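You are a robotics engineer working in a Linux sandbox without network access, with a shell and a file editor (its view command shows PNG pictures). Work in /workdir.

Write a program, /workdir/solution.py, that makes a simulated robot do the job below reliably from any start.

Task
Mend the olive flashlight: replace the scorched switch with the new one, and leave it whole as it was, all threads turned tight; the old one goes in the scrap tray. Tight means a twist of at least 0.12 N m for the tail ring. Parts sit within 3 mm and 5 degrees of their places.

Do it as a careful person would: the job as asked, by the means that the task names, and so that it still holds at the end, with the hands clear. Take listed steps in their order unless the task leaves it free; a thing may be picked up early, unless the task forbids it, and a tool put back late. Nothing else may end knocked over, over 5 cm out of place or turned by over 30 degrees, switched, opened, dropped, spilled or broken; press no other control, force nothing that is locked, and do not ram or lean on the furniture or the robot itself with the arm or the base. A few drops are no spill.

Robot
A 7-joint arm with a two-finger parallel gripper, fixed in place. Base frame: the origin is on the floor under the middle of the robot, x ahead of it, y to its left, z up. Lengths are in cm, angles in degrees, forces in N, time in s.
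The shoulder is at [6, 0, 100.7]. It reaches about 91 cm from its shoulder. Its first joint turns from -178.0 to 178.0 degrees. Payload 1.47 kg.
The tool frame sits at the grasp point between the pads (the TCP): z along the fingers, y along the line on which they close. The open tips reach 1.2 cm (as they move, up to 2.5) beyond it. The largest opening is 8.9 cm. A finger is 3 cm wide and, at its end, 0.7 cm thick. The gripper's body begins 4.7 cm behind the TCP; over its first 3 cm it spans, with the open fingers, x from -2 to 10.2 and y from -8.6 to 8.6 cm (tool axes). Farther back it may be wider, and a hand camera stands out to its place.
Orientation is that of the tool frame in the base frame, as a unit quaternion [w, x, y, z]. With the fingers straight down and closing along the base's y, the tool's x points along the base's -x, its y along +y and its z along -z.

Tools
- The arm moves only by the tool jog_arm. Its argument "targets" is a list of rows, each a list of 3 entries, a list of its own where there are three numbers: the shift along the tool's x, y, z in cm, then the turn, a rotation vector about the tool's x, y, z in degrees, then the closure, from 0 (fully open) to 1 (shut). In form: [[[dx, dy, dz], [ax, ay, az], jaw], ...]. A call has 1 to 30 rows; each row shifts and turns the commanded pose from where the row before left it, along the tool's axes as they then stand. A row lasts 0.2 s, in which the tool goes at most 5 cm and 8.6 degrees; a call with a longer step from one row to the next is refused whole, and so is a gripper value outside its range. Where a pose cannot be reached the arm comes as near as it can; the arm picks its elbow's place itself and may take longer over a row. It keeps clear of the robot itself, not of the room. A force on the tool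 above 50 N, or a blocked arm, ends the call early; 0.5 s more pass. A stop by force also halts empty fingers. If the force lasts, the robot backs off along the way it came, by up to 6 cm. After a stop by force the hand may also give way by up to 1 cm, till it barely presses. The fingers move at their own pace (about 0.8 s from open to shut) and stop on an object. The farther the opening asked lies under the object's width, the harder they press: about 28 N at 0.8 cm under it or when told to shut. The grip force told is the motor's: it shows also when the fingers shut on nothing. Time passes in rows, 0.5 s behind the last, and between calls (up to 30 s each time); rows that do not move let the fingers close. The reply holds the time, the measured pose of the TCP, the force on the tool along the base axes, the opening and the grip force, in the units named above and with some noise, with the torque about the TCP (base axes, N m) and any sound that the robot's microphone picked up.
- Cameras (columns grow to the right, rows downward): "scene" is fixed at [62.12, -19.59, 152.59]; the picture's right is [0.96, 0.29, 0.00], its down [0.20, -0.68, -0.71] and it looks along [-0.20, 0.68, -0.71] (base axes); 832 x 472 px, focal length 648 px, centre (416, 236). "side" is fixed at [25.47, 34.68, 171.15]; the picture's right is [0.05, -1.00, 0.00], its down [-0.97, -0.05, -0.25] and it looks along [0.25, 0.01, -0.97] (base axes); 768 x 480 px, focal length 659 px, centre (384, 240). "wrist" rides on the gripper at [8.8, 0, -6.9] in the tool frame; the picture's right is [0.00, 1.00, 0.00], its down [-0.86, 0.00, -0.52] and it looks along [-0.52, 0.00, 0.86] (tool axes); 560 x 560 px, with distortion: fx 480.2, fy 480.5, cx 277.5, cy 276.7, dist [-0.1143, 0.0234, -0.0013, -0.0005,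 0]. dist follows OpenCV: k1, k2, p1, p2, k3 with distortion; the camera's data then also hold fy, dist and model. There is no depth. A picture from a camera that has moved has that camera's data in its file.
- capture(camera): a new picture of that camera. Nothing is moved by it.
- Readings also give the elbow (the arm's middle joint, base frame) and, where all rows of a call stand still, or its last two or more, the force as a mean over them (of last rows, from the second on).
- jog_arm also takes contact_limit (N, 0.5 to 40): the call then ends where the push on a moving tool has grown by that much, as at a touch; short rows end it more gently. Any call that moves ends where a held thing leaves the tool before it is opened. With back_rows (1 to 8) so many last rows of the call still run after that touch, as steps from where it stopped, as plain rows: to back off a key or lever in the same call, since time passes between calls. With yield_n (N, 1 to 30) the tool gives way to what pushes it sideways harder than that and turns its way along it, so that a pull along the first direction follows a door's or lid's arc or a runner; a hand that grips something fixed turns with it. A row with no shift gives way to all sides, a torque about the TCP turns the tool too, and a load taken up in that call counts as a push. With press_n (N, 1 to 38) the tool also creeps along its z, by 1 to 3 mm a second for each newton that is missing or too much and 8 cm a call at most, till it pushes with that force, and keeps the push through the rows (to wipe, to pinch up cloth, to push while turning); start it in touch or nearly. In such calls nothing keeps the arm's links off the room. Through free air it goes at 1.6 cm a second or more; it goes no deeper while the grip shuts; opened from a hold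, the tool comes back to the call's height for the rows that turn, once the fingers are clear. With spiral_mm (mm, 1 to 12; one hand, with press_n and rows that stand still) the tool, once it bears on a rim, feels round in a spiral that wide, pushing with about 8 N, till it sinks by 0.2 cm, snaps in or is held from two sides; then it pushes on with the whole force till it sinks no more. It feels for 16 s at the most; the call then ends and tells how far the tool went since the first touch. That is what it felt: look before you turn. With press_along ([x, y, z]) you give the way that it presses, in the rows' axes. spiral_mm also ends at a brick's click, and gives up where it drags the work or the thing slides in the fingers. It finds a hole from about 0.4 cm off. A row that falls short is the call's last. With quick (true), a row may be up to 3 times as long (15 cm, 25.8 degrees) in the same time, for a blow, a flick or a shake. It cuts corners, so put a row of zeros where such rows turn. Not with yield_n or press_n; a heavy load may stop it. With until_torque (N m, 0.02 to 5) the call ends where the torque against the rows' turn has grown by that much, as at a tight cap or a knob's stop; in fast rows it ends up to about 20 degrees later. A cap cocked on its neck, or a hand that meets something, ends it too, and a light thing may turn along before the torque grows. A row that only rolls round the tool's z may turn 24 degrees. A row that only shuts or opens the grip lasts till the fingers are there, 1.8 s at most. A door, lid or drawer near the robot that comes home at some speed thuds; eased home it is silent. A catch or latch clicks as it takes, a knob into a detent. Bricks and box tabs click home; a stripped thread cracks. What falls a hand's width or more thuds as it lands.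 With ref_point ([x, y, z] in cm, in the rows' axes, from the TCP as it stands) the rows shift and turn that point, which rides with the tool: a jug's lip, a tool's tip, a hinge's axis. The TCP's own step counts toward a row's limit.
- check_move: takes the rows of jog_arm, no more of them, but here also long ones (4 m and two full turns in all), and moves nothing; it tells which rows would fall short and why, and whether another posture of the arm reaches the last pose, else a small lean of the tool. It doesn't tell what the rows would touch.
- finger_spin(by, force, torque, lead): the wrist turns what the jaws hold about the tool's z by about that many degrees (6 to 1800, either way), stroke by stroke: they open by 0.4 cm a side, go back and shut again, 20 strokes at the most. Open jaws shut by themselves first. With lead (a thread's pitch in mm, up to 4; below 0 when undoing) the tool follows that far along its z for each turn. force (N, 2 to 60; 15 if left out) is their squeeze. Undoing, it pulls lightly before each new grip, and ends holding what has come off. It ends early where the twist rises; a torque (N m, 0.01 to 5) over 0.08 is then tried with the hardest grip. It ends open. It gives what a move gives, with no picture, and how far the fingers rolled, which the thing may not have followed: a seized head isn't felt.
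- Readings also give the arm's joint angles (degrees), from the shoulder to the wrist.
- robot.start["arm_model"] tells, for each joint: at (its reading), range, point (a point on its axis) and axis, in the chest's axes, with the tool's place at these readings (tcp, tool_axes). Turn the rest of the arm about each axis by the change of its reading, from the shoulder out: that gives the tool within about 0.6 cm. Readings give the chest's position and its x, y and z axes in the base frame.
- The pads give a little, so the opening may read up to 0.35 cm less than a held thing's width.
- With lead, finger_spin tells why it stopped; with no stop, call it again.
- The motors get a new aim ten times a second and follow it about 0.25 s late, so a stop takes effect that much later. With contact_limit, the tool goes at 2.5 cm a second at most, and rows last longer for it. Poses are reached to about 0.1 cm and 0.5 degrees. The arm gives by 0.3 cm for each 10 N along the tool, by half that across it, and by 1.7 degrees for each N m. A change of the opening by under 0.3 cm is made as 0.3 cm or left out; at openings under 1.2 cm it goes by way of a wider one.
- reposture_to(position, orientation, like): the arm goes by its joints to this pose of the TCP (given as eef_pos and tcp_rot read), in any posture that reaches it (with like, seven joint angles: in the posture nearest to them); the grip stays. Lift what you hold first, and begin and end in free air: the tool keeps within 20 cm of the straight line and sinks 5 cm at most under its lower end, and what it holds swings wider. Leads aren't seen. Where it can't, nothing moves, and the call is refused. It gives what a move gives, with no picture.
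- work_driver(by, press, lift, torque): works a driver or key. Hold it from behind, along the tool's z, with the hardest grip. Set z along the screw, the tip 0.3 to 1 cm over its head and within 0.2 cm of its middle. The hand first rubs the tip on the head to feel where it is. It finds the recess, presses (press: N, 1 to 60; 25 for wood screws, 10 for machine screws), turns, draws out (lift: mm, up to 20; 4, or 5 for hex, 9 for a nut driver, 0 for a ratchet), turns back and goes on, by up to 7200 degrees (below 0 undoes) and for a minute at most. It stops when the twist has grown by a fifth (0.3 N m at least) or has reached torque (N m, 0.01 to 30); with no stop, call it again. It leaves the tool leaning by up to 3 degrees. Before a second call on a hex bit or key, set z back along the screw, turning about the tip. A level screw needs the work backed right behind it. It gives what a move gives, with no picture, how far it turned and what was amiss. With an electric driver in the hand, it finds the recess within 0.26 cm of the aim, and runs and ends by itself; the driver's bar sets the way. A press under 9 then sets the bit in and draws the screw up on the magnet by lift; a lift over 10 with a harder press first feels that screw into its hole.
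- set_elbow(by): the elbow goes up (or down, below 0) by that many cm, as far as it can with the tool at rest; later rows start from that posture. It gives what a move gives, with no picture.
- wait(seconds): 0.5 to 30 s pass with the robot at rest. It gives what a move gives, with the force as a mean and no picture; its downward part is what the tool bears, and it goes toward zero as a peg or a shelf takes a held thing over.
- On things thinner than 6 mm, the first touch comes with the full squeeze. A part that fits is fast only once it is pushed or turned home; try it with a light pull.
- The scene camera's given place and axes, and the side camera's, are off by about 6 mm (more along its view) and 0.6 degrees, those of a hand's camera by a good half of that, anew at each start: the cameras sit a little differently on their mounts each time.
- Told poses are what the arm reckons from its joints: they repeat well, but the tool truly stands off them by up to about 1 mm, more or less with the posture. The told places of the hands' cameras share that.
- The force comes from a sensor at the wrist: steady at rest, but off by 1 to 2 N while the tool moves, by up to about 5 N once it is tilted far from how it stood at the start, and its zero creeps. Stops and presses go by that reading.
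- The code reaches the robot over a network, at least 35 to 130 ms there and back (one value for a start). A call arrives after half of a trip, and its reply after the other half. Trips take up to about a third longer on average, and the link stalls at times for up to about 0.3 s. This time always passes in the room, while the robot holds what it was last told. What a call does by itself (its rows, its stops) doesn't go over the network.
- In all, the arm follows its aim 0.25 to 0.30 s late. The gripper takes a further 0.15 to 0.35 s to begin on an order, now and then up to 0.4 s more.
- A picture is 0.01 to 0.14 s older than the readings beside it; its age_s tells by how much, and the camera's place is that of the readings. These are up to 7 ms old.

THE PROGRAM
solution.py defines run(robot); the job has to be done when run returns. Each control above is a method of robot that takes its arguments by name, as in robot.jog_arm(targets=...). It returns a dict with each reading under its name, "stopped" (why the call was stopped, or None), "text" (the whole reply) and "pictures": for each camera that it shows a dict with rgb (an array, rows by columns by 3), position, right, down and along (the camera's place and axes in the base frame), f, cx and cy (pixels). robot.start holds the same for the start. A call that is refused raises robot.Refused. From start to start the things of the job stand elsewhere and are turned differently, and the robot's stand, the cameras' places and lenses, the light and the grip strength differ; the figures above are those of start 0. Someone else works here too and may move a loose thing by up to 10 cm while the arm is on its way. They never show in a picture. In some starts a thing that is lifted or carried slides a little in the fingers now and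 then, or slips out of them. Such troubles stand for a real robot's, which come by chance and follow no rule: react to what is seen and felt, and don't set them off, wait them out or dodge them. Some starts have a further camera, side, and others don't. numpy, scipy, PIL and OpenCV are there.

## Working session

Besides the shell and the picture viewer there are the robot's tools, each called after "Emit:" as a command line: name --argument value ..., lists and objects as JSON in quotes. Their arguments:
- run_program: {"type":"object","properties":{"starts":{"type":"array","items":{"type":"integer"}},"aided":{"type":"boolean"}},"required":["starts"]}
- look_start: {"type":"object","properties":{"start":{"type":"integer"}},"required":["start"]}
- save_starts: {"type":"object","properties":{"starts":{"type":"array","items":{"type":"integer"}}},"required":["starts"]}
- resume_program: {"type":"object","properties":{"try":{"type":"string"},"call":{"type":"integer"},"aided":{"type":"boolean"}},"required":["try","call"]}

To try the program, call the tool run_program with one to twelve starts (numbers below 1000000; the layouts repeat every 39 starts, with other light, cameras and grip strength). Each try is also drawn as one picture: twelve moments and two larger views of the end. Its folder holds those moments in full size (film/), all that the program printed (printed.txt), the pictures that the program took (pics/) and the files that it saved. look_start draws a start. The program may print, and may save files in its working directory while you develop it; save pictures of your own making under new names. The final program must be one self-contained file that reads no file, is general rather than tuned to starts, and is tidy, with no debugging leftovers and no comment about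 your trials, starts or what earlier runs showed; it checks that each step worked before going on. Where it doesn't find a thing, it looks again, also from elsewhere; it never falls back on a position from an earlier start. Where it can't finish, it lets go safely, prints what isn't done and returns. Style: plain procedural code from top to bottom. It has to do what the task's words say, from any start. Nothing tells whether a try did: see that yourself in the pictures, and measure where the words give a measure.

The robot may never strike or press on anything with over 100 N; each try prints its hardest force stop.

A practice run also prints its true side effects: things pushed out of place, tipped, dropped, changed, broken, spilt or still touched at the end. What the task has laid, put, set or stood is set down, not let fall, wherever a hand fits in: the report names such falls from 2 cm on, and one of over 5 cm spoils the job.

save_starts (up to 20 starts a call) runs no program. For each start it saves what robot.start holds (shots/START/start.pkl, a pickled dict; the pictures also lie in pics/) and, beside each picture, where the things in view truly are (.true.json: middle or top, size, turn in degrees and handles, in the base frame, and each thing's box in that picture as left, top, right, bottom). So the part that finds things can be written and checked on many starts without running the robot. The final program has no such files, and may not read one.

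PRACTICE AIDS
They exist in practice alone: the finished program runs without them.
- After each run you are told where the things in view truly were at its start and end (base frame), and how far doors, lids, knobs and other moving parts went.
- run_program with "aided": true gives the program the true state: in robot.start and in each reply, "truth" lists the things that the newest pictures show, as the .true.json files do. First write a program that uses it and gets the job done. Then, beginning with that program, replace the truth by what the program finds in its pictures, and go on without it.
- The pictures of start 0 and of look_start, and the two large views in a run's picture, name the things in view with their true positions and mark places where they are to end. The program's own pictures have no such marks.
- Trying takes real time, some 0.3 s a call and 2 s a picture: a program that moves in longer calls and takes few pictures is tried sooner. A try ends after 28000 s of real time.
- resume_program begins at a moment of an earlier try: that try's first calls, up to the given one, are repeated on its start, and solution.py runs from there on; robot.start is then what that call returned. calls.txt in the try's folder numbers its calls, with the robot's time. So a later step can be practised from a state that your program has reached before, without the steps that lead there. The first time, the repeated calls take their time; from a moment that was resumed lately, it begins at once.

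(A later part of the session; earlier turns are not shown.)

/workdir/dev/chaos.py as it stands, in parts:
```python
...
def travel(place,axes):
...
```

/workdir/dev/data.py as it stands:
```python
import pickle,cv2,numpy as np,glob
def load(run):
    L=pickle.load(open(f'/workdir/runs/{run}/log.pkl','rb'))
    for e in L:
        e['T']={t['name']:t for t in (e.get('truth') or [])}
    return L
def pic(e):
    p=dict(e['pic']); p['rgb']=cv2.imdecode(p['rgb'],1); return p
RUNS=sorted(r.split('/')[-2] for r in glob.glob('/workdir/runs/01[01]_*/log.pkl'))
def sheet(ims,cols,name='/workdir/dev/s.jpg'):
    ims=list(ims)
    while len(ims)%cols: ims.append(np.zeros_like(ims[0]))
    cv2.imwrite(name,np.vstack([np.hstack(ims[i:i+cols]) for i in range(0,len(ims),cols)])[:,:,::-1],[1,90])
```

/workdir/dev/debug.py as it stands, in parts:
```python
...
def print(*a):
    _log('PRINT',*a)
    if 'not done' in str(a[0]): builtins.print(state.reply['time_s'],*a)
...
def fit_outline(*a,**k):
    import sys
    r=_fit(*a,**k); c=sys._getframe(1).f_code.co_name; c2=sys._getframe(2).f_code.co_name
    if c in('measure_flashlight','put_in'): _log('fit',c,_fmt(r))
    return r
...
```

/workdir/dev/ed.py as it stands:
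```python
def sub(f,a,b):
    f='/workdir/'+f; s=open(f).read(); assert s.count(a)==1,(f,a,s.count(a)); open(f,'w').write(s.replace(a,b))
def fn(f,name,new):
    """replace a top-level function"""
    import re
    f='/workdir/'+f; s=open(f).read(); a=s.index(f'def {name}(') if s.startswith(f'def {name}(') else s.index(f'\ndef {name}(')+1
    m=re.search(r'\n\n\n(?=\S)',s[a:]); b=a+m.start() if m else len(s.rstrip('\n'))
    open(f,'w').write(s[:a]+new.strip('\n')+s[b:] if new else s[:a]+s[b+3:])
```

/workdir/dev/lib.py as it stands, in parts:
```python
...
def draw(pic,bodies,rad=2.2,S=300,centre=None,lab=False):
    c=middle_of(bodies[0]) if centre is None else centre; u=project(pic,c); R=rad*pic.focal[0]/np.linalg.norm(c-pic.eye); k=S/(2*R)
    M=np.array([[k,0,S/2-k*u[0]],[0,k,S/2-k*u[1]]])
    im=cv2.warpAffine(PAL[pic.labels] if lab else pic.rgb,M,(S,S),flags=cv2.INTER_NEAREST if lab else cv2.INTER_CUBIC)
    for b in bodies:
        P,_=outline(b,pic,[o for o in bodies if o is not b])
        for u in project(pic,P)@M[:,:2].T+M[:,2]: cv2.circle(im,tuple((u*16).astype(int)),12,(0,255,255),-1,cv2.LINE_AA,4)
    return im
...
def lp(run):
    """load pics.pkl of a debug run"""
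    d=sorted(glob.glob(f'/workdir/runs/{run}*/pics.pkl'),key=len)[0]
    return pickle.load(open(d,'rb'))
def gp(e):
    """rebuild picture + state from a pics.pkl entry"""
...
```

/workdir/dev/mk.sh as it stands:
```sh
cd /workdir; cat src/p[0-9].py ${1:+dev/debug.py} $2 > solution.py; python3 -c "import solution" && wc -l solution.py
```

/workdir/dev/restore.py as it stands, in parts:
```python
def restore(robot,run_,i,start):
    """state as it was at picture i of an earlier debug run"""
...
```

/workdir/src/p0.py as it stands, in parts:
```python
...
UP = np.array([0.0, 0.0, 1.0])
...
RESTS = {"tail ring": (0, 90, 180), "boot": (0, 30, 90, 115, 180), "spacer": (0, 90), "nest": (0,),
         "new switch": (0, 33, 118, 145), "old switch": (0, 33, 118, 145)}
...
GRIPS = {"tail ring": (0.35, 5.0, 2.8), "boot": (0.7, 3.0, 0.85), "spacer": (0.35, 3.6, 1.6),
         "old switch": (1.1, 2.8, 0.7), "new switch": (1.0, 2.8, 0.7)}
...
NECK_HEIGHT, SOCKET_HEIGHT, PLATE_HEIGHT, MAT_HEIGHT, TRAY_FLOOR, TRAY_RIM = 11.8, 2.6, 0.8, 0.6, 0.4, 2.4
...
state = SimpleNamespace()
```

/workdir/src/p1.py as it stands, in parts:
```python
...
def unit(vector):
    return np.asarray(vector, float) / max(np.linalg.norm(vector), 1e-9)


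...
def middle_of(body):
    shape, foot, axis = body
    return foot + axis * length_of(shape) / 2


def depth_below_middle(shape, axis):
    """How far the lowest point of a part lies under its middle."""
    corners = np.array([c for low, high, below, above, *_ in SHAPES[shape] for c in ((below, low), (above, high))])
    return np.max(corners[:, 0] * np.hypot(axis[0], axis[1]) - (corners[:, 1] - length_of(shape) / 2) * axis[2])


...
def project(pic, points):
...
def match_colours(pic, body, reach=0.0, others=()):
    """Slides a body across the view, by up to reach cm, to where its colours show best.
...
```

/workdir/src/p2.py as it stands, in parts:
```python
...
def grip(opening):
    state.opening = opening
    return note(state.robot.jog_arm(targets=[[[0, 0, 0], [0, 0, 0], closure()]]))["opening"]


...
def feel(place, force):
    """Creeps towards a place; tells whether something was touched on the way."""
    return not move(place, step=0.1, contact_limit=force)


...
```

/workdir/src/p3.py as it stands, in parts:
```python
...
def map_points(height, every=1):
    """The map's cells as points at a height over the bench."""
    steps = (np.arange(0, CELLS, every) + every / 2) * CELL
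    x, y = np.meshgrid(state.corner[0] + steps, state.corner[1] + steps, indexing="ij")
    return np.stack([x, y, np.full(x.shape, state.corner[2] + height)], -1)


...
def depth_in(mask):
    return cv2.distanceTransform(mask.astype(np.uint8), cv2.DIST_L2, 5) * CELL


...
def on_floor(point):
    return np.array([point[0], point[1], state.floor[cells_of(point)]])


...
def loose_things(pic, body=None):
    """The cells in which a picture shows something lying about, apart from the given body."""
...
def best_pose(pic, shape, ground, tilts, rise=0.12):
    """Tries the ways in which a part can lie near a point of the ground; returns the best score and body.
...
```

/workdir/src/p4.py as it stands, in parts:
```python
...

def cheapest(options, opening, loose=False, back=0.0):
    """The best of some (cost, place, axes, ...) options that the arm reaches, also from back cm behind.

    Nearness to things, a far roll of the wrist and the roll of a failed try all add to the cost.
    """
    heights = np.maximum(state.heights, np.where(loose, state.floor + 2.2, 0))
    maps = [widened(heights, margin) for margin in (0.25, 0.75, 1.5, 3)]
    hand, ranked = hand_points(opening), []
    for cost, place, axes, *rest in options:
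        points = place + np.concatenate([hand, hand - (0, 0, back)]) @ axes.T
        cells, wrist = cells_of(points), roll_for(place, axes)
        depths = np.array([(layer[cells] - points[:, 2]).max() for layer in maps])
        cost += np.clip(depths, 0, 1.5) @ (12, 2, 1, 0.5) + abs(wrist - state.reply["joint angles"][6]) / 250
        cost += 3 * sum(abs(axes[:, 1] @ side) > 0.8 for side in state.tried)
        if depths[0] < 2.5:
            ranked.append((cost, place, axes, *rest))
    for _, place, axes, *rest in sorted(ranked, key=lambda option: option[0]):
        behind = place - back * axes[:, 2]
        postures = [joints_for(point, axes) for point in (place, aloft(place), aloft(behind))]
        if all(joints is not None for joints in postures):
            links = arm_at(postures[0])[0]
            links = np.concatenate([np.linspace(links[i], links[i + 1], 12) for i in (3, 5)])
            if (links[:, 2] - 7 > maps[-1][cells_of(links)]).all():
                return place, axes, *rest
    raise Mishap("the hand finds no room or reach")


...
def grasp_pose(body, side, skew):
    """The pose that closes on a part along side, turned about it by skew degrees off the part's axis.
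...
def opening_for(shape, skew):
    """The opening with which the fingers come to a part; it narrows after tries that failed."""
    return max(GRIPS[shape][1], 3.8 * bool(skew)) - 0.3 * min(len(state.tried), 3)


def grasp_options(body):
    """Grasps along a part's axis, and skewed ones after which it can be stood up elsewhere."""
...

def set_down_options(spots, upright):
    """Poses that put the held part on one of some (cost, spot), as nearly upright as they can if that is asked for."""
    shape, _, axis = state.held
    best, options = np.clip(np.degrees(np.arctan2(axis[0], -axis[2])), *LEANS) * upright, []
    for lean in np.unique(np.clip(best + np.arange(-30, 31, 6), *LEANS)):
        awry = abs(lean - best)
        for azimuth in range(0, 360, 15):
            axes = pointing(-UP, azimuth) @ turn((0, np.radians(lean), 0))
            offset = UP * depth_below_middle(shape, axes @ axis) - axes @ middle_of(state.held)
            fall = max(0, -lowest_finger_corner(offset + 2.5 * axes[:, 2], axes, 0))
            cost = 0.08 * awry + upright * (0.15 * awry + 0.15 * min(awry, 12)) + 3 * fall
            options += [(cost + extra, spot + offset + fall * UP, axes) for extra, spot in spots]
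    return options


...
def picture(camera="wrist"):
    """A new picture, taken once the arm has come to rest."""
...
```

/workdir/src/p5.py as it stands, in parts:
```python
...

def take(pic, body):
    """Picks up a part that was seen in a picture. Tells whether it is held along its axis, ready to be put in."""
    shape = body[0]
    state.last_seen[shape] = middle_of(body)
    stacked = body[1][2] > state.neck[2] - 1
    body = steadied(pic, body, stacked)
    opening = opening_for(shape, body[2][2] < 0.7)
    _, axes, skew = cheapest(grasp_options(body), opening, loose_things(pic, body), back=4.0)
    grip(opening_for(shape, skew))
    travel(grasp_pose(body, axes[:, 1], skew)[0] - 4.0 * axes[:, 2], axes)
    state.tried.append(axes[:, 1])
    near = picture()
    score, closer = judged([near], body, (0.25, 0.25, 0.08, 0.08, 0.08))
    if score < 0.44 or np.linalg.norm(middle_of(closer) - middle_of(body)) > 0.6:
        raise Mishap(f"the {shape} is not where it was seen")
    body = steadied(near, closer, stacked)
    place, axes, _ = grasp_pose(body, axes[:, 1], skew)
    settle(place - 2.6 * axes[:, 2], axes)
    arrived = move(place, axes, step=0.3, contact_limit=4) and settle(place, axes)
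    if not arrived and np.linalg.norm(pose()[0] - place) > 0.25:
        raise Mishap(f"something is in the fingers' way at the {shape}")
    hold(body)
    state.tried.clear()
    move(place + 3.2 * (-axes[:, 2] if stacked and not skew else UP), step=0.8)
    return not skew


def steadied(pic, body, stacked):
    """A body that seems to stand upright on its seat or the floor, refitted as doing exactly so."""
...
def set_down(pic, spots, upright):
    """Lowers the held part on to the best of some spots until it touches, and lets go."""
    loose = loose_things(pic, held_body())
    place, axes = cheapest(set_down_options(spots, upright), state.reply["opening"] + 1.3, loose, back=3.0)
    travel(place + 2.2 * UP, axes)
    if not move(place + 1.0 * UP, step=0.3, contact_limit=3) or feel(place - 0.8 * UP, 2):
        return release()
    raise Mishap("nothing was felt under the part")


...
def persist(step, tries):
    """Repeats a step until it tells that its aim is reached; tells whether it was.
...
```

Emit:
run_program --starts '[139,155,158,161,164,167]' --aided true

```text
start 139: the program ran to its end; ended at 685 s after 402 calls; force stops 0; side effects: ts old was dropped, not set down; picture: runs/032_start139/film.png
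truly, at the start (base frame, cm): new switch middle [37.3, 55.7, 77.1], turned -129.0 degrees; switch boot middle [58.3, 38.6, 90.4], turned -45.0 degrees; tail ring middle [58.3, 38.6, 89.1], turned -45.0 degrees; scrap top [70.8, 31.3, 76.5], turned -64.0 degrees; repair board middle [47.6, 46.8, 76.8], turned -44.0 degrees
truly, at the end (base frame, cm): new switch middle [58.4, 38.5, 88.9], turned -168.0 degrees; switch boot middle [58.4, 38.5, 90.4], turned -44.0 degrees; tail ring middle [58.3, 38.5, 89.1], turned 108.0 degrees; scorched switch middle [52.6, 41.1, 77.0], turned 157.0 degrees; scrap top [70.8, 31.3, 76.5], turned -64.0 degrees; olive flashlight middle [58.3, 38.5, 82.8], turned -45.0 degrees; repair board middle [47.6, 46.8, 76.8], turned -44.0 degrees; scrap tray middle [70.8, 31.3, 77.3], turned -64.0 degrees; alcohol bottle cap middle [82.0, 41.8, 89.4], turned -35.0 degrees; soldering iron cord middle [66.7, 59.7, 76.7]; alcohol bottle middle [82.0, 41.8, 83.0], turned -35.0 degrees; lab beaker middle [82.7, 52.4, 80.8], turned -45.0 degrees; solder station heat dial middle [77.1, 61.4, 79.5], turned to -120.0 degrees (shut -120.0, open 120.0); solder station power switch middle [80.0, 59.7, 79.4], turned to -12.0 degrees (shut -12.0, open 12.0); solder spool middle [52.1, 73.9, 78.2], turned -15.0 degrees; soldering iron middle [65.3, 75.3, 80.7], turned 45.0 degrees
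truly, parts that move: solder station heat dial turns from -120 (shut) to 120 (open) degrees: -120 at the start, -120 to -120 on the way, -120 at the end; solder station power switch turns from -12 (shut) to 12 (open) degrees: -12 at the start, -12 to -12 on the way, -12 at the end; fume fan rotor turns from 0 (shut) to 360 (open) degrees: 0 at the start, 0 to 0 on the way, 0 at the end; fume fan switch turns from -12 (shut) to 12 (open) degrees: -12 at the start, -12 to -12 on the way, -12 at the end
685.2 not done: the old switch is not in the scrap tray

start 155: the program ran to its end; ended at 782 s after 488 calls; force stops 0; side effects: none; picture: runs/032_start155/film.png
truly, at the start (base frame, cm): new switch middle [48.3, 59.8, 77.1], turned -3.0 degrees; switch boot middle [61.9, 35.0, 90.4], turned -45.0 degrees; tail ring middle [61.9, 35.0, 89.1], turned -45.0 degrees; scrap top [72.6, 25.9, 76.5], turned -37.0 degrees; olive flashlight middle [61.9, 35.0, 82.8], turned -45.0 degrees
truly, at the end (base frame, cm): new switch middle [61.8, 35.0, 88.9], turned 167.0 degrees; switch boot middle [61.8, 35.0, 90.4], turned 70.0 degrees; tail ring middle [61.9, 35.0, 89.1], turned -172.0 degrees; scorched switch middle [72.4, 26.1, 77.5], turned -29.0 degrees; scrap top [72.6, 25.9, 76.5], turned -37.0 degrees; olive flashlight middle [61.9, 35.0, 82.8], turned -44.0 degrees; scrap tray middle [72.6, 25.9, 77.3], turned -37.0 degrees; alcohol bottle cap middle [85.5, 38.2, 89.4], turned -35.0 degrees; alcohol bottle middle [85.5, 38.2, 83.0], turned -35.0 degrees; fume fan rotor middle [96.6, 37.8, 86.2], turned to 0.0 degrees (shut 0.0, open 360.0); fume fan middle [96.9, 37.5, 84.5], turned -135.0 degrees; lab beaker middle [86.2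, 48.8, 80.8], turned -45.0 degrees; repair board middle [48.9, 47.1, 76.8], turned -45.0 degrees; soldering iron cord middle [70.2, 56.2, 76.7]; solder station power switch middle [83.5, 56.2, 79.4], turned to -12.0 degrees (shut -12.0, open 12.0); solder station heat dial middle [80.6, 57.9, 79.5], turned to -120.0 degrees (shut -120.0, open 120.0)
truly, parts that move: solder station heat dial turns from -120 (shut) to 120 (open) degrees: -120 at the start, -120 to -120 on the way, -120 at the end; solder station power switch turns from -12 (shut) to 12 (open) degrees: -12 at the start, -12 to -12 on the way, -12 at the end; fume fan rotor turns from 0 (shut) to 360 (open) degrees: 0 at the start, 0 to 0 on the way, 0 at the end; top drawer unit drawer slides from 0 (shut) to 455 (open) mm: 0 at the start, 0 to 0 on the way, 0 at the end; fume fan switch turns from -12 (shut) to 12 (open) degrees: -12 at the start, -12 to -12 on the way, -12 at the end

start 158: the program ran to its end; ended at 538 s after 339 calls; force stops 0; side effects: none; picture: runs/032_start158/film.png
truly, at the start (base frame, cm): new switch middle [57.5, 27.4, 77.1], turned -18.0 degrees; switch boot middle [51.3, 31.5, 90.4], turned -45.0 degrees; tail ring middle [51.3, 31.5, 89.1], turned -45.0 degrees; scrap top [62.4, 20.8, 76.5], turned -44.0 degrees; olive flashlight middle [51.3, 31.5, 82.8], turned -45.0 degrees; scrap tray middle [62.4, 20.8, 77.3], turned -44.0 degrees
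truly, at the end (base frame, cm): new switch middle [51.2, 31.5, 88.9], turned 4.0 degrees; switch boot middle [51.3, 31.5, 90.4], turned -23.0 degrees; tail ring middle [51.3, 31.5, 89.1], turned -10.0 degrees; scorched switch middle [62.6, 21.2, 77.5], turned -62.0 degrees; scrap top [62.4, 20.8, 76.5], turned -44.0 degrees; alcohol bottle cap middle [74.9, 34.7, 89.4], turned -35.0 degrees; scrap tray middle [62.4, 20.8, 77.3], turned -44.0 degrees; olive flashlight middle [51.3, 31.5, 82.8], turned -44.0 degrees; alcohol bottle middle [74.9, 34.7, 83.0], turned -35.0 degrees; fume fan rotor middle [86.0, 34.3, 86.2], turned to 0.0 degrees (shut 0.0, open 360.0); fume fan switch middle [80.1, 33.8, 77.8], turned to -12.0 degrees (shut -12.0, open 12.0); fume fan middle [86.3, 34.0, 84.5], turned -135.0 degrees; lab beaker middle [75.6, 45.3, 80.8], turned -45.0 degrees; repair board middle [44.2, 43.2, 76.8], turned -77.0 degrees; solder station power switch middle [72.9, 52.6, 79.4], turned to -12.0 degrees (shut -12.0, open 12.0); soldering iron cord middle [59.6, 52.6, 76.7]
truly, parts that move: solder station heat dial turns from -120 (shut) to 120 (open) degrees: -120 at the start, -120 to -120 on the way, -120 at the end; fume fan rotor turns from 0 (shut) to 360 (open) degrees: 0 at the start, 0 to 0 on the way, 0 at the end; fume fan switch turns from -12 (shut) to 12 (open) degrees: -12 at the start, -12 to -12 on the way, -12 at the end; solder station power switch turns from -12 (shut) to 12 (open) degrees: -12 at the start, -12 to -12 on the way, -12 at the end; top drawer unit drawer slides from 0 (shut) to 455 (open) mm: 0 at the start, 0 to 0 on the way, 0 at the end

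start 161: the program ran to its end; ended at 562 s after 366 calls; force stops 0; side effects: none; picture: runs/032_start161/film.png
truly, at the start (base frame, cm): new switch middle [46.0, 39.7, 77.1], turned 104.0 degrees; switch boot middle [51.3, 45.6, 90.4], turned -45.0 degrees; tail ring middle [51.3, 45.6, 89.1], turned -45.0 degrees; scrap top [58.3, 35.5, 76.5], turned -59.0 degrees; repair board middle [40.3, 59.9, 76.8], turned -32.0 degrees; olive flashlight middle [51.3, 45.6, 82.8], turned -45.0 degrees
truly, at the end (base frame, cm): switch boot middle [51.3, 45.6, 90.4], turned -43.0 degrees; tail ring middle [51.3, 45.6, 89.1], turned -127.0 degrees; scorched switch middle [58.9, 35.7, 77.5], turned -58.0 degrees; scrap top [58.3, 35.5, 76.5], turned -59.0 degrees; olive flashlight middle [51.3, 45.6, 82.8], turned -44.0 degrees; alcohol bottle cap middle [75.0, 48.8, 89.4], turned -35.0 degrees; scrap tray middle [58.3, 35.5, 77.3], turned -59.0 degrees; alcohol bottle middle [75.0, 48.8, 83.0], turned -35.0 degrees; fume fan middle [86.3, 48.1, 84.5], turned -135.0 degrees; lab beaker middle [75.7, 59.4, 80.8], turned -45.0 degrees; repair board middle [40.3, 59.9, 76.8], turned -32.0 degrees; soldering iron cord middle [59.6, 66.7, 76.7]; solder station heat dial middle [70.0, 68.5, 79.5], turned to -120.0 degrees (shut -120.0, open 120.0)
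truly, parts that move: solder station heat dial turns from -120 (shut) to 120 (open) degrees: -120 at the start, -120 to -120 on the way, -120 at the end; solder station power switch turns from -12 (shut) to 12 (open) degrees: -12 at the start, -12 to -12 on the way, -12 at the end; fume fan rotor turns from 0 (shut) to 360 (open) degrees: 0 at the start, 0 to 0 on the way, 0 at the end; top drawer unit drawer slides from 0 (shut) to 455 (open) mm: 0 at the start, 0 to 0 on the way, 0 at the end

start 164: the program ran to its end; ended at 794 s after 490 calls; force stops 0; side effects: none; picture: runs/032_start164/film.png
truly, at the start (base frame, cm): new switch middle [63.4, 21.9, 77.1], turned -49.0 degrees; switch boot middle [65.4, 31.5, 90.4], turned -45.0 degrees; tail ring middle [65.4, 31.5, 89.1], turned -45.0 degrees; scrap top [75.3, 16.7, 76.5], turned -58.0 degrees
truly, at the end (base frame, cm): new switch middle [65.4, 31.5, 88.9], turned -40.0 degrees; switch boot middle [65.4, 31.5, 90.4], turned -68.0 degrees; tail ring middle [65.4, 31.5, 89.1], turned 174.0 degrees; scorched switch middle [75.8, 16.8, 77.5], turned -59.0 degrees; scrap top [75.3, 16.7, 76.5], turned -58.0 degrees; scrap tray middle [75.3, 16.7, 77.3], turned -58.0 degrees; olive flashlight middle [65.4, 31.5, 82.8], turned -44.0 degrees; alcohol bottle cap middle [89.1, 34.7, 89.4], turned -35.0 degrees; alcohol bottle middle [89.1, 34.7, 83.0], turned -35.0 degrees; fume fan switch middle [94.2, 33.8, 77.8], turned to -12.0 degrees (shut -12.0, open 12.0); fume fan middle [100.4, 34.0, 84.5], turned -135.0 degrees; lab beaker middle [89.8, 45.3, 80.8], turned -45.0 degrees; repair board middle [54.4, 46.0, 76.8], turned -22.0 degrees; soldering iron cord middle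 [73.7, 52.6, 76.7]; red plug middle [105.4, 2.2, 74.6], turned -45.0 degrees; solder station power switch middle [87.1, 52.6, 79.4], turned to -12.0 degrees (shut -12.0, open 12.0)
truly, parts that move: solder station heat dial turns from -120 (shut) to 120 (open) degrees: -120 at the start, -120 to -120 on the way, -120 at the end; fume fan rotor turns from 0 (shut) to 360 (open) degrees: 0 at the start, 0 to 0 on the way, 0 at the end; fume fan switch turns from -12 (shut) to 12 (open) degrees: -12 at the start, -12 to -12 on the way, -12 at the end; solder station power switch turns from -12 (shut) to 12 (open) degrees: -12 at the start, -12 to -12 on the way, -12 at the end; top drawer unit drawer slides from 0 (shut) to 455 (open) mm: 0 at the start, 0 to 0 on the way, 0 at the end

start 167: the program ran to its end; ended at 565 s after 314 calls; force stops 0; side effects: none; picture: runs/032_start167/film.png
truly, at the start (base frame, cm): new switch middle [44.3, 29.1, 77.2], turned -32.0 degrees; switch boot middle [54.8, 28.0, 90.4], turned -45.0 degrees; tail ring middle [54.8, 28.0, 89.1], turned -45.0 degrees; scrap top [67.1, 15.7, 76.5], turned -55.0 degrees; olive flashlight middle [54.8, 28.0, 82.8], turned -45.0 degrees
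truly, at the end (base frame, cm): new switch middle [54.8, 27.9, 88.9], turned 75.0 degrees; switch boot middle [54.8, 27.9, 90.4], turned -41.0 degrees; tail ring middle [54.8, 28.0, 89.1], turned -146.0 degrees; scorched switch middle [67.7, 16.0, 77.5], turned -74.0 degrees; scrap top [67.1, 15.7, 76.5], turned -55.0 degrees; alcohol bottle cap middle [78.5, 31.1, 89.4], turned -35.0 degrees; scrap tray middle [67.1, 15.7, 77.3], turned -55.0 degrees; olive flashlight middle [54.8, 28.0, 82.8], turned -44.0 degrees; alcohol bottle middle [78.5, 31.1, 83.0], turned -35.0 degrees; fume fan middle [89.8, 30.4, 84.5], turned -135.0 degrees; lab beaker middle [79.2, 41.8, 80.8], turned -45.0 degrees; repair board middle [45.3, 37.9, 76.8], turned -24.0 degrees; soldering iron cord middle [63.1, 49.1, 76.7]; solder station heat dial middle [73.5, 50.8, 79.5], turned to -120.0 degrees (shut -120.0, open 120.0); red plug middle [94.8, -1.4, 74.6], turned -45.0 degrees
truly, parts that move: fume fan rotor turns from 0 (shut) to 360 (open) degrees: 0 at the start, 0 to 0 on the way, 0 at the end; solder station heat dial turns from -120 (shut) to 120 (open) degrees: -120 at the start, -120 to -120 on the way, -120 at the end; solder station power switch turns from -12 (shut) to 12 (open) degrees: -12 at the start, -12 to -12 on the way, -12 at the end
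```

```bash
cd /workdir && for s in 139 155 158 161 164 167; do echo == $s; grep "CHAOS\|PRINT" runs/032_start$s/log.txt | cut -c1-120 | uniq -c; done; awk '/CHAOS old/{f=1} f' runs/032_start139/log.txt | cut -c1-220 | grep -v "find_rectangle\|steadied" | sed -n 8,45p
```

```text
== 139
      1     CHAOS tail ring at [46.24 46.08 96.4 ] neck [58.3  38.53 87.9 ]
      1  PRINT the tail ring slipped from the fingers
      1     CHAOS old switch at [58.82 37.78 96.61] neck [58.3  38.53 87.9 ]
      1  PRINT the old switch slipped from the fingers
     10  PRINT the hand finds no room or reach
      1  PRINT the flashlight is whole, with the new switch
      1  PRINT not done: the old switch is not in the scrap tray
== 155
      1    CHAOS new switch at [48.48 46.93 96.4 ] neck [61.85 35.16 87.92]
      1  PRINT the new switch slipped from the fingers
      1    CHAOS boot at [54.11 44.86 96.33] neck [61.85 35.16 87.92]
      1  PRINT the boot slipped from the fingers
      1  PRINT the fingers missed the boot
      1  PRINT the flashlight is whole, with the new switch
      1  PRINT the old switch is in the scrap tray
== 158
      1     CHAOS tail ring at [41.54 43.74 96.43] neck [51.2  31.48 87.92]
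      1  PRINT the tail ring slipped from the fingers
      1    CHAOS spacer at [51.19 31.49 96.2 ] neck [51.2  31.48 87.92]
      1  PRINT the spacer slipped from the fingers
      1  PRINT the flashlight is whole, with the new switch
      1  PRINT the old switch is in the scrap tray
== 161
      1     CHAOS tail ring at [49.4  48.13 96.35] neck [51.29 45.6  87.85]
      1  PRINT the tail ring slipped from the fingers
      1    CHAOS boot at [51.25 45.58 96.16] neck [51.29 45.6  87.85]
      1  PRINT the boot slipped from the fingers
      1  PRINT the flashlight is whole, with the new switch
      1  PRINT the old switch is in the scrap tray
== 164
      1    CHAOS boot at [50.32 42.22 96.53] neck [65.51 31.48 88.03]
      1  PRINT the boot slipped from the fingers
      4  PRINT the boot is not where it was seen
      1  PRINT something is in the fingers' way at the boot
      1    CHAOS boot at [52.14 45.12 89.5 ] neck [65.53 31.48 88.03]
      1  PRINT the boot slipped from the fingers
      4  PRINT the boot is not where it was seen
      1  PRINT something is in the fingers' way at the boot
      1  PRINT the flashlight is whole, with the new switch
      1  PRINT the old switch is in the scrap tray
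== 167
      1  PRINT the flashlight is whole, with the new switch
      1  PRINT the old switch is in the scrap tray
  top_of_stack (tail ring,boot,spacer,old switch) = (pic24,(neck,[58.29 38.53 87.91],[-0.01  0.    1.  ]))
 > scrap_old_switch t 242.4 call 164
  > find_tray t 242.4 call 164
   cheapest list 3.60 = ([67.   29.91 99.9 ],z[ 0.15  0.07 -0.99]y[ 0.97 -0.18  0.14])
   pic25 wrist [67.01 30.03 99.79] op 3.56
  find_part pic25 old switch = (0.00,None)
  > locate old switch t 247.6 call 167
   cheapest list 3.60 = ([58.83 37.85 96.4 ],z[ 0.  0. -1.]y[ 0.98 -0.17  0.  ])
   pic26 wrist [58.78 37.98 96.25] op 3.56
   find_part pic26 old switch = (0.72,(old switch,[53.01 41.8  77.52],[-0.39 -0.79 -0.48]))
   cheapest list 3.60 = ([52.61 40.98 96.4 ],z[ 0.  0. -1.]y[ 0.34 -0.94  0.  ])
   pic27 wrist [52.64 40.97 96.39] op 3.56 |switch [52.6, 41.1, 77.0] 119
   find_part pic27 old switch = (0.68,(old switch,[52.93 41.8  77.53],[-0.37 -0.79 -0.48]))
   look_closer pic26 (old switch,[53.01 41.8  77.52],[-0.39 -0.79 -0.48]) 70 = (pic27,0.68,(old switch,[52.93 41.8  77.53],[-0.37 -0.79 -0.48]))
  TRUE old switch ([52.6, 41.1, 77.0], 119)
  > take pic27 (old switch,[52.93 41.8  77.53],[-0.37 -0.79 -0.48]) t 255.7 call 173
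 PRINT the hand finds no room or reach
 > free_hand t 255.7 call 173
 > scrap_old_switch t 262.0 call 175
  > find_tray t 262.0 call 175
   cheapest list 4.56 = ([67.5  29.69 99.9 ],z[ 0.15  0.07 -0.99]y[ 0.01 -1.   -0.07])
   pic28 wrist [67.55 29.69 99.9 ] op 4.55
  find_part pic28 old switch = (0.00,None)
  > locate old switch t 264.4 call 178
   cheapest list 4.56 = ([52.54 40.98 96.4 ],z[ 0.  0. -1.]y[ 0.34 -0.94  0.  ])
   pic29 wrist [52.56 40.96 96.36] op 4.55 |switch [52.6, 41.1, 77.0] 119
   find_part pic29 old switch = (0.68,(old switch,[52.94 41.8  77.53],[-0.37 -0.79 -0.48]))
   cheapest list 4.56 = ([52.55 40.98 96.4 ],z[ 0.  0. -1.]y[ 0.98 -0.17  0.  ])
   pic30 wrist [52.57 40.99 96.36] op 4.55 |switch [52.6, 41.1, 77.0] 119
   find_part pic30 old switch = (0.67,(old switch,[53.03 41.82 77.53],[-0.4  -0.78 -0.48]))
   look_closer pic29 (old switch,[52.94 41.8  77.53],[-0.37 -0.79 -0.48]) 70 = (pic30,0.67,(old switch,[53.03 41.82 77.53],[-0.4  -0.78 -0.48]))
  TRUE old switch ([52.6, 41.1, 77.0], 119)
  > take pic30 (old switch,[53.03 41.82 77.53],[-0.4  -0.78 -0.48]) t 273.5 call 184
 PRINT the hand finds no room or reach
 > free_hand t 273.5 call 184
 > scrap_old_switch t 280.4 call 186
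  > find_tray t 280.4 call 186
   cheapest list 5.55 = ([67.59 29.59 99.9 ],z[ 0.15  0.07 -0.99]y[ 0.86 -0.5   0.1 ])
```

```bash
cd /workdir && python3 - <<'E'
import sys; sys.path.insert(0,'dev')
from ed import *
import glob
def where(t): 
    r=[x for x in glob.glob('src/p*.py') if t in open(x).read()]; assert len(r)==1,(t,r); return r[0]
f=where('def set_down_options')
sub(f,'def set_down_options(','''def stand_in(body):
    """An upright body in the place of one that lies over, by which it can be pinched from above at any angle."""
    shape, _, axis = body
    return shape, middle_of(body) - UP * (depth_below_middle(shape, axis) + GRIPS[shape][0] - 0.35), UP


def set_down_options(''')
f=where('def take(')
sub(f,'''    """Picks up a part that was seen in a picture. Tells whether it is held along its axis, ready to be put in."""
''','''    """Picks up a part that was seen in a picture. Tells whether it is held along its axis, ready to be put in.

    A part that lies where no proper grasp has room is pinched anyhow, so that it can be moved elsewhere.
    """
''')
sub(f,'''    opening = opening_for(shape, body[2][2] < 0.7)
    _, axes, skew = cheapest(grasp_options(body), opening, loose_things(pic, body), back=4.0)
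    grip(opening_for(shape, skew))
    travel(grasp_pose(body, axes[:, 1], skew)[0] - 4.0 * axes[:, 2], axes)
''','''    options = [(*option, False) for option in grasp_options(body)]
    if body[2][2] < 0.95 and not stacked:
        options += [(cost + 11, place, axes, skew, True)
                    for cost, place, axes, skew in grasp_options(stand_in(body)) if skew]
    opening = opening_for(shape, body[2][2] < 0.7)
    place, axes, skew, anyhow = cheapest(options, opening, loose_things(pic, body), back=4.0)
    grip(opening_for(shape, skew))
    travel(place - 4.0 * axes[:, 2], axes)
''')
sub(f,'''    body = steadied(near, closer, stacked)
''','''    body = stand_in(closer) if anyhow else steadied(near, closer, stacked)
''')
sub(f,'feel(place - 0.8 * UP, 2)','feel(place - 1.5 * UP, 2)')
E
cat dev/e10.py; ls shots | tr '\n' ' '; sed -n 160,166p runs/032_start139/calls.txt | cut -c1-150; sed -n 168,174p runs/031_start131/calls.txt | cut -c1-150
```

```text
CASES={405.6:('023_start112',42,112%39,'boot'),377.2:('023_start119',38,119%39,'boot'),348.9:('023_start120',37,120%39,'new switch'),146.4:('023_start123',14,123%39,'tail ring')}
def experiment(robot):
    run_,i,lay,h=CASES[min(CASES,key=lambda t:abs(t-robot.start['time_s']))]
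    restore(robot,run_,i,lay); state.handled=h
    if h=='tail ring': builtins.print(persist(take_apart,8))
    else:
        def step():
            put_together()
            return is_seated(in_seat(look_at_stack(),h)[1]) and in_seat(look_at_stack(),h)[0]>0.55
        builtins.print(persist(step,6))
_locate=locate
def locate(shape):
    n={'boot':'switch boot','spacer':'switch spacer','old switch':'scorched switch'}.get(shape,shape)
    try: return _locate(shape)
    finally:
        t=[p['T'][n] for p in _pics if n in p['T']][-1:]
        _log('TRUE',shape,*[(x['centre'],x['tilt']) for x in t])
0 1 10 11 12 13 14 15 16 17 18 19 2 20 21 22 23 24 25 26 27 28 29 3 30 31 32 33 34 35 36 37 38 4 5 6 7 8 9 160 237.8 s jog_arm
161 240.4 s wait
162 241.3 s reposture_to
163 242.4 s wait
164 242.6 s capture
165 246.5 s reposture_to
166 247.6 s wait
168 241.6 s jog_arm
169 244.2 s wait
170 245.3 s reposture_to
171 246.4 s wait
172 246.5 s capture
173 249.6 s reposture_to
174 250.7 s wait
```

```bash
cd /workdir && cat > dev/e11.py <<'E'
CASES={242.6:('032_start139',24,139%39),246.5:('031_start131',25,131%39)}
def experiment(robot):
    run_,i,lay=CASES[min(CASES,key=lambda t:abs(t-robot.start['time_s']))]
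    restore(robot,run_,i,lay); state.last_seen['old switch']=state.neck
    builtins.print(persist(scrap_old_switch,6))
E
sh dev/mk.sh d "dev/restore.py dev/e11.py"
```

```text
1434 solution.py
```

Emit:
resume_program --try "032_start139" --call 164 --aided true

```text
start 139: the program ran to its end; ended at 313 s after 43 calls; force stops 0; side effects: none; picture: runs/033_start139/film.png
truly, at the start (base frame, cm): new switch middle [37.3, 55.7, 77.1], turned -129.0 degrees; switch boot middle [58.3, 38.6, 90.4], turned -45.0 degrees; tail ring middle [58.3, 38.6, 89.1], turned -45.0 degrees; scrap top [70.8, 31.3, 76.5], turned -64.0 degrees; repair board middle [47.6, 46.8, 76.8], turned -44.0 degrees
truly, at the end (base frame, cm): new switch middle [37.3, 55.7, 77.1], turned -129.0 degrees; switch spacer middle [46.1, 40.3, 77.3], turned -96.0 degrees; switch boot middle [41.7, 44.7, 77.4], turned -28.0 degrees; tail ring middle [46.5, 45.8, 77.9], turned 59.0 degrees; scorched switch middle [71.0, 31.1, 77.4], turned 158.0 degrees; scrap top [70.8, 31.3, 76.5], turned -64.0 degrees; olive flashlight middle [58.3, 38.6, 82.8], turned -44.0 degrees; scrap tray middle [70.8, 31.3, 77.3], turned -64.0 degrees; alcohol bottle cap middle [82.0, 41.8, 89.4], turned -35.0 degrees; alcohol bottle middle [82.0, 41.8, 83.0], turned -35.0 degrees; fume fan middle [93.3, 41.0, 84.5], turned -135.0 degrees; lab beaker middle [82.7, 52.4, 80.8], turned -45.0 degrees; repair board middle [47.6, 46.8, 76.8], turned -44.0 degrees; soldering iron cord middle [66.7, 59.7, 76.7]; solder station power switch middle [80.0, 59.7, 79.4], turned to -12.0 degrees (shut -12.0, open 12.0); solder station heat dial middle [77.1, 61.4, 79.5], turned to -120.0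 degrees (shut -120.0, open 120.0)
truly, parts that move: solder station heat dial turns from -120 (shut) to 120 (open) degrees: -120 at the start, -120 to -120 on the way, -120 at the end; solder station power switch turns from -12 (shut) to 12 (open) degrees: -12 at the start, -12 to -12 on the way, -12 at the end; top drawer unit drawer slides from 0 (shut) to 455 (open) mm: 0 at the start, 0 to 0 on the way, 0 at the end; fume fan switch turns from -12 (shut) to 12 (open) degrees: -12 at the start, -12 to -12 on the way, -12 at the end
True
```

Emit:
resume_program --try "031_start131" --call 172 --aided true

```text
start 131: the program ran to its end; ended at 401 s after 99 calls; force stops 0; side effects: ts old was dropped, not set down; picture: runs/034_start131/film.png
truly, at the start (base frame, cm): new switch middle [57.9, 39.0, 77.1], turned -125.0 degrees; switch boot middle [58.3, 24.4, 90.4], turned -45.0 degrees; tail ring middle [58.3, 24.4, 89.1], turned -45.0 degrees; scrap top [71.9, 18.2, 76.5], turned -23.0 degrees
truly, at the end (base frame, cm): new switch middle [57.9, 39.0, 77.1], turned -125.0 degrees; switch spacer middle [52.4, 36.0, 77.3], turned -29.0 degrees; switch boot middle [47.1, 34.0, 77.4], turned -48.0 degrees; tail ring middle [41.7, 32.7, 77.9], turned 75.0 degrees; scorched switch middle [68.0, 18.1, 77.5], turned -86.0 degrees; scrap top [72.1, 18.5, 76.5], turned -23.0 degrees; alcohol bottle cap middle [82.0, 27.6, 89.4], turned -35.0 degrees; olive flashlight middle [58.3, 24.4, 82.8], turned -44.0 degrees; scrap tray middle [72.1, 18.5, 77.3], turned -23.0 degrees; alcohol bottle middle [82.0, 27.6, 83.0], turned -35.0 degrees; fume fan switch middle [87.2, 26.7, 77.8], turned to -12.0 degrees (shut -12.0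, open 12.0); fume fan rotor middle [93.0, 27.2, 86.2], turned to 0.0 degrees (shut 0.0, open 360.0); fume fan middle [93.3, 26.9, 84.5], turned -135.0 degrees; lab beaker middle [82.7, 38.2, 80.8], turned -45.0 degrees; soldering iron cord middle [66.7, 45.6, 76.7]; repair board middle [46.3, 34.2, 76.8], turned -44.0 degrees
truly, parts that move: fume fan rotor turns from 0 (shut) to 360 (open) degrees: 0 at the start, 0 to 0 on the way, 0 at the end; solder station heat dial turns from -120 (shut) to 120 (open) degrees: -120 at the start, -120 to -120 on the way, -120 at the end; solder station power switch turns from -12 (shut) to 12 (open) degrees: -12 at the start, -12 to -12 on the way, -12 at the end; fume fan switch turns from -12 (shut) to 12 (open) degrees: -12 at the start, -12 to -12 on the way, -12 at the end
False
```

```bash
cd /workdir && grep "cheapest list .* arr\|PRINT" runs/034_start131/log.txt | cut -c1-170; cat > dev/t40.py <<'E'
from lib import *
E=lp('034_start131')
e=E[0]; p=gp(E[1]); p0=gp(E[1])
im=p.rgb.copy()
pts=map_points(TRAY_RIM)[state.tray & (depth_in(state.tray) < 1)]
for u in project(p,pts).astype(int): cv2.circle(im,tuple(u),1,(0,255,255),-1)
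near=[gp(x).rgb for x in E if x['pose'][0][2]<85]
cv2.imwrite('/workdir/dev/s.jpg',np.hstack([im,near[0]])[...,::-1])
E
cd dev; python3 t40.py
```

```text
   cheapest list 3.80 arr = ([68.68 17.52 79.46],z[ 0.08 -0.04 -1.  ]y[-0.5  -0.87  0.  ],5,True)
 PRINT the old switch is not where it was seen
   cheapest list 2.50 arr = ([67.37 17.63 79.31],z[-0.04 -0.   -1.  ]y[ 0.03 -1.    0.  ],-35,False)
 PRINT something is in the fingers' way at the old switch
   cheapest list 2.20 arr = ([67.49 17.96 79.59],z[-0.02 -0.15 -0.99]y[ 0.24 -0.96  0.14],-35,False)
 PRINT something is in the fingers' way at the old switch
   cheapest list 1.90 arr = ([67.51 17.99 79.57],z[-0.02 -0.15 -0.99]y[ 0.27 -0.95  0.14],-35,False)
 PRINT something is in the fingers' way at the old switch
   cheapest list 1.90 arr = ([67.5  18.22 79.57],z[-0.02 -0.15 -0.99]y[ 0.26 -0.96  0.14],-35,False)
 PRINT something is in the fingers' way at the old switch
   cheapest list 1.90 arr = ([68.44 18.67 79.47],z[ 0.04  0.08 -1.  ]y[ 0.87 -0.5   0.  ],5,True)
 PRINT something is in the fingers' way at the old switch
```

View /workdir/dev/s.jpg

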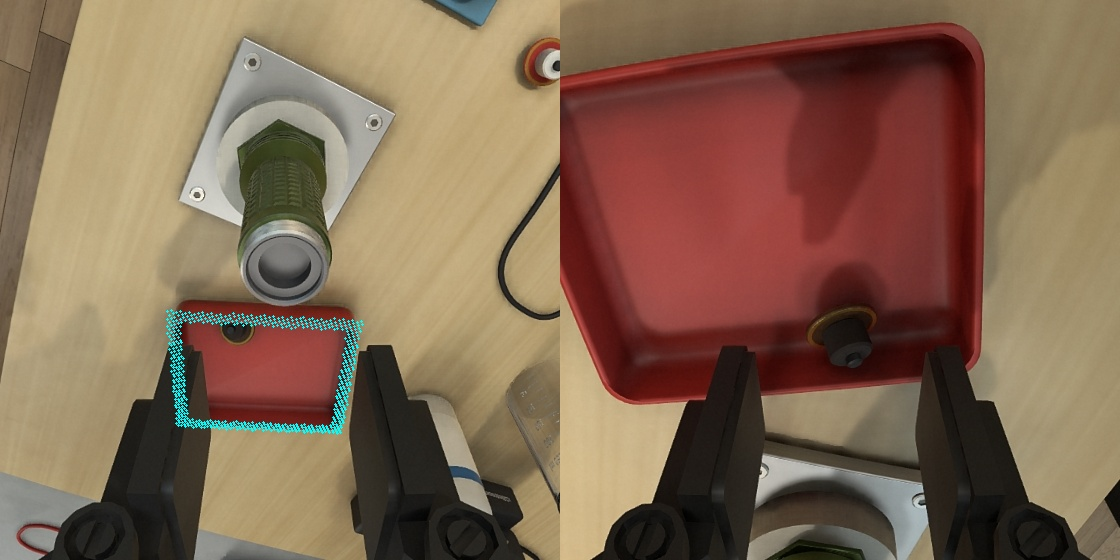

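```bash
cd /workdir && sed -n 1,24p runs/034_start131/log.txt | grep -v "find_rectangle\|steadied" | cut -c1-190; echo; awk '/CHAOS boot/{f=1} f' runs/032_start164/log.txt | grep "TRUE\|> take\|judged take\|PRINT\|cheapest list .* arr" | cut -c1-170 | head -40
```

```text
 > scrap_old_switch t 246.5 call 0
  > find_tray t 246.5 call 0
   cheapest list 3.55 = ([67.79 17.14 99.94],z[ 0.16  0.05 -0.99]y[0.33 0.94 0.1 ])
   pic0 wrist [67.73 17.29 99.92] op 3.55 |switch [67.8, 17.8, 77.5] 33
  find_part pic0 old switch = (0.55,(old switch,[68.17 17.75 76.62],[-0.34  0.03  0.94]))
  > locate old switch t 250.0 call 3
   cheapest list 3.55 = ([58.39 24.33 96.44],z[ 0.  0. -1.]y[0.34 0.94 0.  ])
   pic1 wrist [58.52 24.15 96.46] op 3.55
   find_part pic1 old switch = (0.00,None)
   cheapest list 3.55 = ([ 58.39  24.33 104.94],z[ 0.  0. -1.]y[ 0.64 -0.77  0.  ])
   pic2 wrist [ 58.43  24.32 104.89] op 3.55
   find_part pic2 old switch = (0.62,(old switch,[67.72 18.16 78.34],[ 0.51 -0.29 -0.81]))
   cheapest list 3.55 = ([68.25 17.87 96.44],z[ 0.  0. -1.]y[0.98 0.17 0.  ])
   pic3 wrist [68.21 17.85 96.43] op 3.55 |switch [67.8, 17.8, 77.5] 33
   find_part pic3 old switch = (0.59,(old switch,[67.63 18.13 78.35],[ 0.5  -0.29 -0.82]))
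   look_closer pic2 (old switch,[67.72 18.16 78.34],[ 0.51 -0.29 -0.81]) 70 = (pic3,0.59,(old switch,[67.63 18.13 78.35],[ 0.5  -0.29 -0.82]))
  > take pic3 (old switch,[67.63 18.13 78.35],[ 0.5  -0.29 -0.82]) t 272.2 call 12
   cheapest list 3.80 arr = ([68.68 17.52 79.46],z[ 0.08 -0.04 -1.  ]y[-0.5  -0.87  0.  ],5,True)
   pic4 wrist [68.4  17.63 83.48] op 3.84 |switch [67.8, 17.8, 77.5] 33
   judged take (0.25,(old switch,[67.7  18.12 78.35],[ 0.5  -0.28 -0.82]))
 PRINT the old switch is not where it was seen
 > free_hand t 281.9 call 17

 PRINT the boot slipped from the fingers
 > take_apart t 181.7 call 115
  > take pic19 (spacer,[65.45 31.49 88.79],[-0. -0.  1.]) t 184.4 call 118
   cheapest list 3.60 arr = ([65.42 31.5  91.68],z[-0.  0. -1.]y[0.26 0.97 0.  ],0)
   judged take (0.66,(spacer,[65.45 31.52 88.82],[ 0. -0.  1.]))
   cheapest list 3.63 arr = ([49.87 41.84 79.63],z[-0. -0. -1.]y[ 0.71 -0.71  0.  ])
 > take_apart t 214.6 call 139
  > take pic22 (old switch,[65.5  31.51 88.04],[0.01 0.01 1.  ]) t 219.2 call 143
   cheapest list 2.80 arr = ([65.5  31.52 91.64],z[-0. -0. -1.]y[ 0.5  -0.87 -0.  ],0)
   judged take (0.68,(old switch,[65.5  31.5  88.03],[0.01 0.01 1.  ]))
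   cheapest list 2.69 arr = ([75.45 16.78 80.25],z[ 0.1   0.03 -0.99]y[ 0.26 -0.97  0.  ])
 > take_apart t 251.5 call 165
  TRUE new switch ([63.4, 21.9, 77.1], 0)
  > take pic28 (new switch,[63.49 21.82 76.24],[0.01 0.03 1.  ]) t 268.6 call 178
   cheapest list 2.80 arr = ([63.5  21.86 79.75],z[-0. -0. -1.]y[-0.87 -0.5   0.  ],0)
   judged take (0.61,(new switch,[63.51 21.86 76.23],[-0.  0.  1.]))
  TRUE spacer ([49.9, 41.9, 77.3], 0)
  > take pic32 (spacer,[49.98 41.96 76.76],[ 0.   -0.01  1.  ]) t 311.6 call 211
   cheapest list 3.60 arr = ([49.99 41.95 79.64],z[-0.  0. -1.]y[-0. -1. -0.],0)
   judged take (0.82,(spacer,[50.03 41.91 76.79],[ 0.01 -0.    1.  ]))
  TRUE boot ([52.6, 44.9, 77.4], 0)
  > take pic36 (boot,[52.71 44.95 76.83],[ 0.03 -0.01  1.  ]) t 357.0 call 243
   cheapest list 3.00 arr = ([52.6  45.16 80.2 ],z[-0.13  0.22 -0.97]y[-0.87 -0.5   0.  ],-15)
   judged take (0.39,(boot,[52.78 44.86 76.83],[ 0.01 -0.02  1.  ]))
 PRINT the boot is not where it was seen
  TRUE boot ([52.6, 44.9, 77.4], 0)
  > take pic39 (boot,[52.72 44.95 76.83],[0.02 0.   1.  ]) t 379.0 call 258
   cheapest list 2.70 arr = ([52.61 45.17 80.2 ],z[-0.13  0.22 -0.97]y[-0.87 -0.5   0.  ],-15)
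   judged take (0.39,(boot,[52.79 44.86 76.83],[ 0.01 -0.03  1.  ]))
 PRINT the boot is not where it was seen
  TRUE boot ([52.6, 44.9, 77.4], 0)
  > take pic42 (boot,[52.74 44.95 76.83],[ 0.01 -0.    1.  ]) t 401.6 call 273
   cheapest list 2.40 arr = ([52.62 45.16 80.2 ],z[-0.13  0.22 -0.97]y[-0.87 -0.5   0.  ],-15)
   judged take (0.41,(boot,[52.77 44.84 76.83],[ 0.01 -0.03  1.  ]))
 PRINT the boot is not where it was seen
  TRUE boot ([52.6, 44.9, 77.4], 0)
  > take pic45 (boot,[52.73 44.97 76.83],[ 0.02 -0.01  1.  ]) t 423.6 call 288
   cheapest list 2.10 arr = ([52.62 45.18 80.2 ],z[-0.13  0.22 -0.97]y[-0.87 -0.5   0.  ],-15)
   judged take (0.40,(boot,[52.81 44.85 76.83],[ 0.01 -0.03  1.  ]))
 PRINT the boot is not where it was seen
```

```bash
cd /workdir && cat > dev/t41.py <<'E'
from lib import *
E=lp('032_start164')
b=('boot',np.array([52.78,44.86,76.83]),unit([0.01,-0.02,1]))
ims=[]
for i in (36,37):
    p=gp(E[i]); ims+=[draw(p,[b]),draw(p,[b],lab=True),cv2.resize(p.rgb,(300,300))]
    bb,s,_=fit_outline([p],b,(0.25,0.25,0.08,0.08,0.08)); print(i,s,match_colours(p,bb))
cv2.imwrite('/workdir/dev/s.jpg',np.vstack([np.hstack(ims[:3]),np.hstack(ims[3:])])[...,::-1])
E
cd dev; python3 t41.py
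```

```text
36 0.7486923809496969 (array([0., 0., 0.]), np.float64(0.8606271743774414), np.float64(1.0))
37 0.370419389393849 (array([0., 0., 0.]), np.float64(0.4521072804927826), np.float64(1.0))
```

View /workdir/dev/s.jpg

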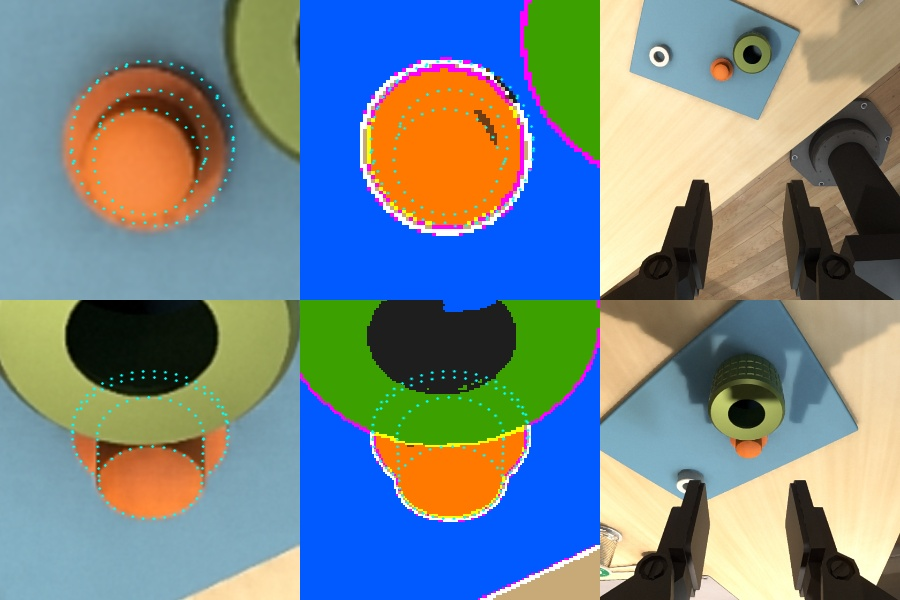

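```bash
cd /workdir && python3 - <<'E'
import sys; sys.path.insert(0,'dev')
from ed import *
import glob
def where(t): 
    r=[x for x in glob.glob('src/p*.py') if t in open(x).read()]; assert len(r)==1,(t,r); return r[0]
f=where('def cheapest')
sub(f,'cost += 3 * sum(abs(axes[:, 1] @ side) > 0.8 for side in state.tried)','cost += sum(3 * (abs(axes[:, 1] @ side) > 0.8) + 2 * (axes[:, 1] @ side > 0.8) for side in state.tried)')
f=where('def take(')
sub(f,'''    if score < 0.44 or np.linalg''','''    if anyhow:
        score, closer = best_pose(near, shape, on_floor(middle_of(body)), RESTS[shape])
    if score < (0.44 if len(state.tried) < 2 else 0.36) or np.linalg''')
E
grep -n "0.44 if" src/*.py | awk '{print length($0)}'; sed -n 238,246p runs/032_start164/calls.txt; grep -n "pic3[456] " runs/032_start164/log.txt | cut -c1-150
```

```text
130
238 351.1 s jog_arm
239 352.2 s wait
240 352.3 s capture
241 355.9 s reposture_to
242 357.0 s wait
243 357.1 s capture
244 361.6 s jog_arm
245 363.4 s reposture_to
246 365.1 s jog_arm
172:   pic34 wrist [65.5  31.45 96.52] op 2.33 |switch [65.4, 31.5, 88.9] 0 |spacer [65.3, 31.5, 94.2] 0
174:   foot_in_hand pic34 = [-0.06 -0.04  2.82]
181:  pic35 wrist [65.59 31.46 96.55] op 3.6 |switch [65.4, 31.5, 88.9] 0 |spacer [65.5, 31.5, 89.3] 0
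187:   pic36 wrist [50.37 42.18 96.53] op 3.6 |h boot [52.6, 44.9, 77.4] 0 |l ring [54.5, 41.8, 77.9] 0
188:   find_part pic36 boot = (0.79,(boot,[52.71 44.95 76.83],[ 0.03 -0.01  1.  ]))
190:  > take pic36 (boot,[52.71 44.95 76.83],[ 0.03 -0.01  1.  ]) t 357.0 call 243
191:   steadied pic36 (boot,[52.71 44.95 76.83],[ 0.03 -0.01  1.  ]) False = (boot,[52.72 44.95 76.83],[ 0. -0.  1.])
```

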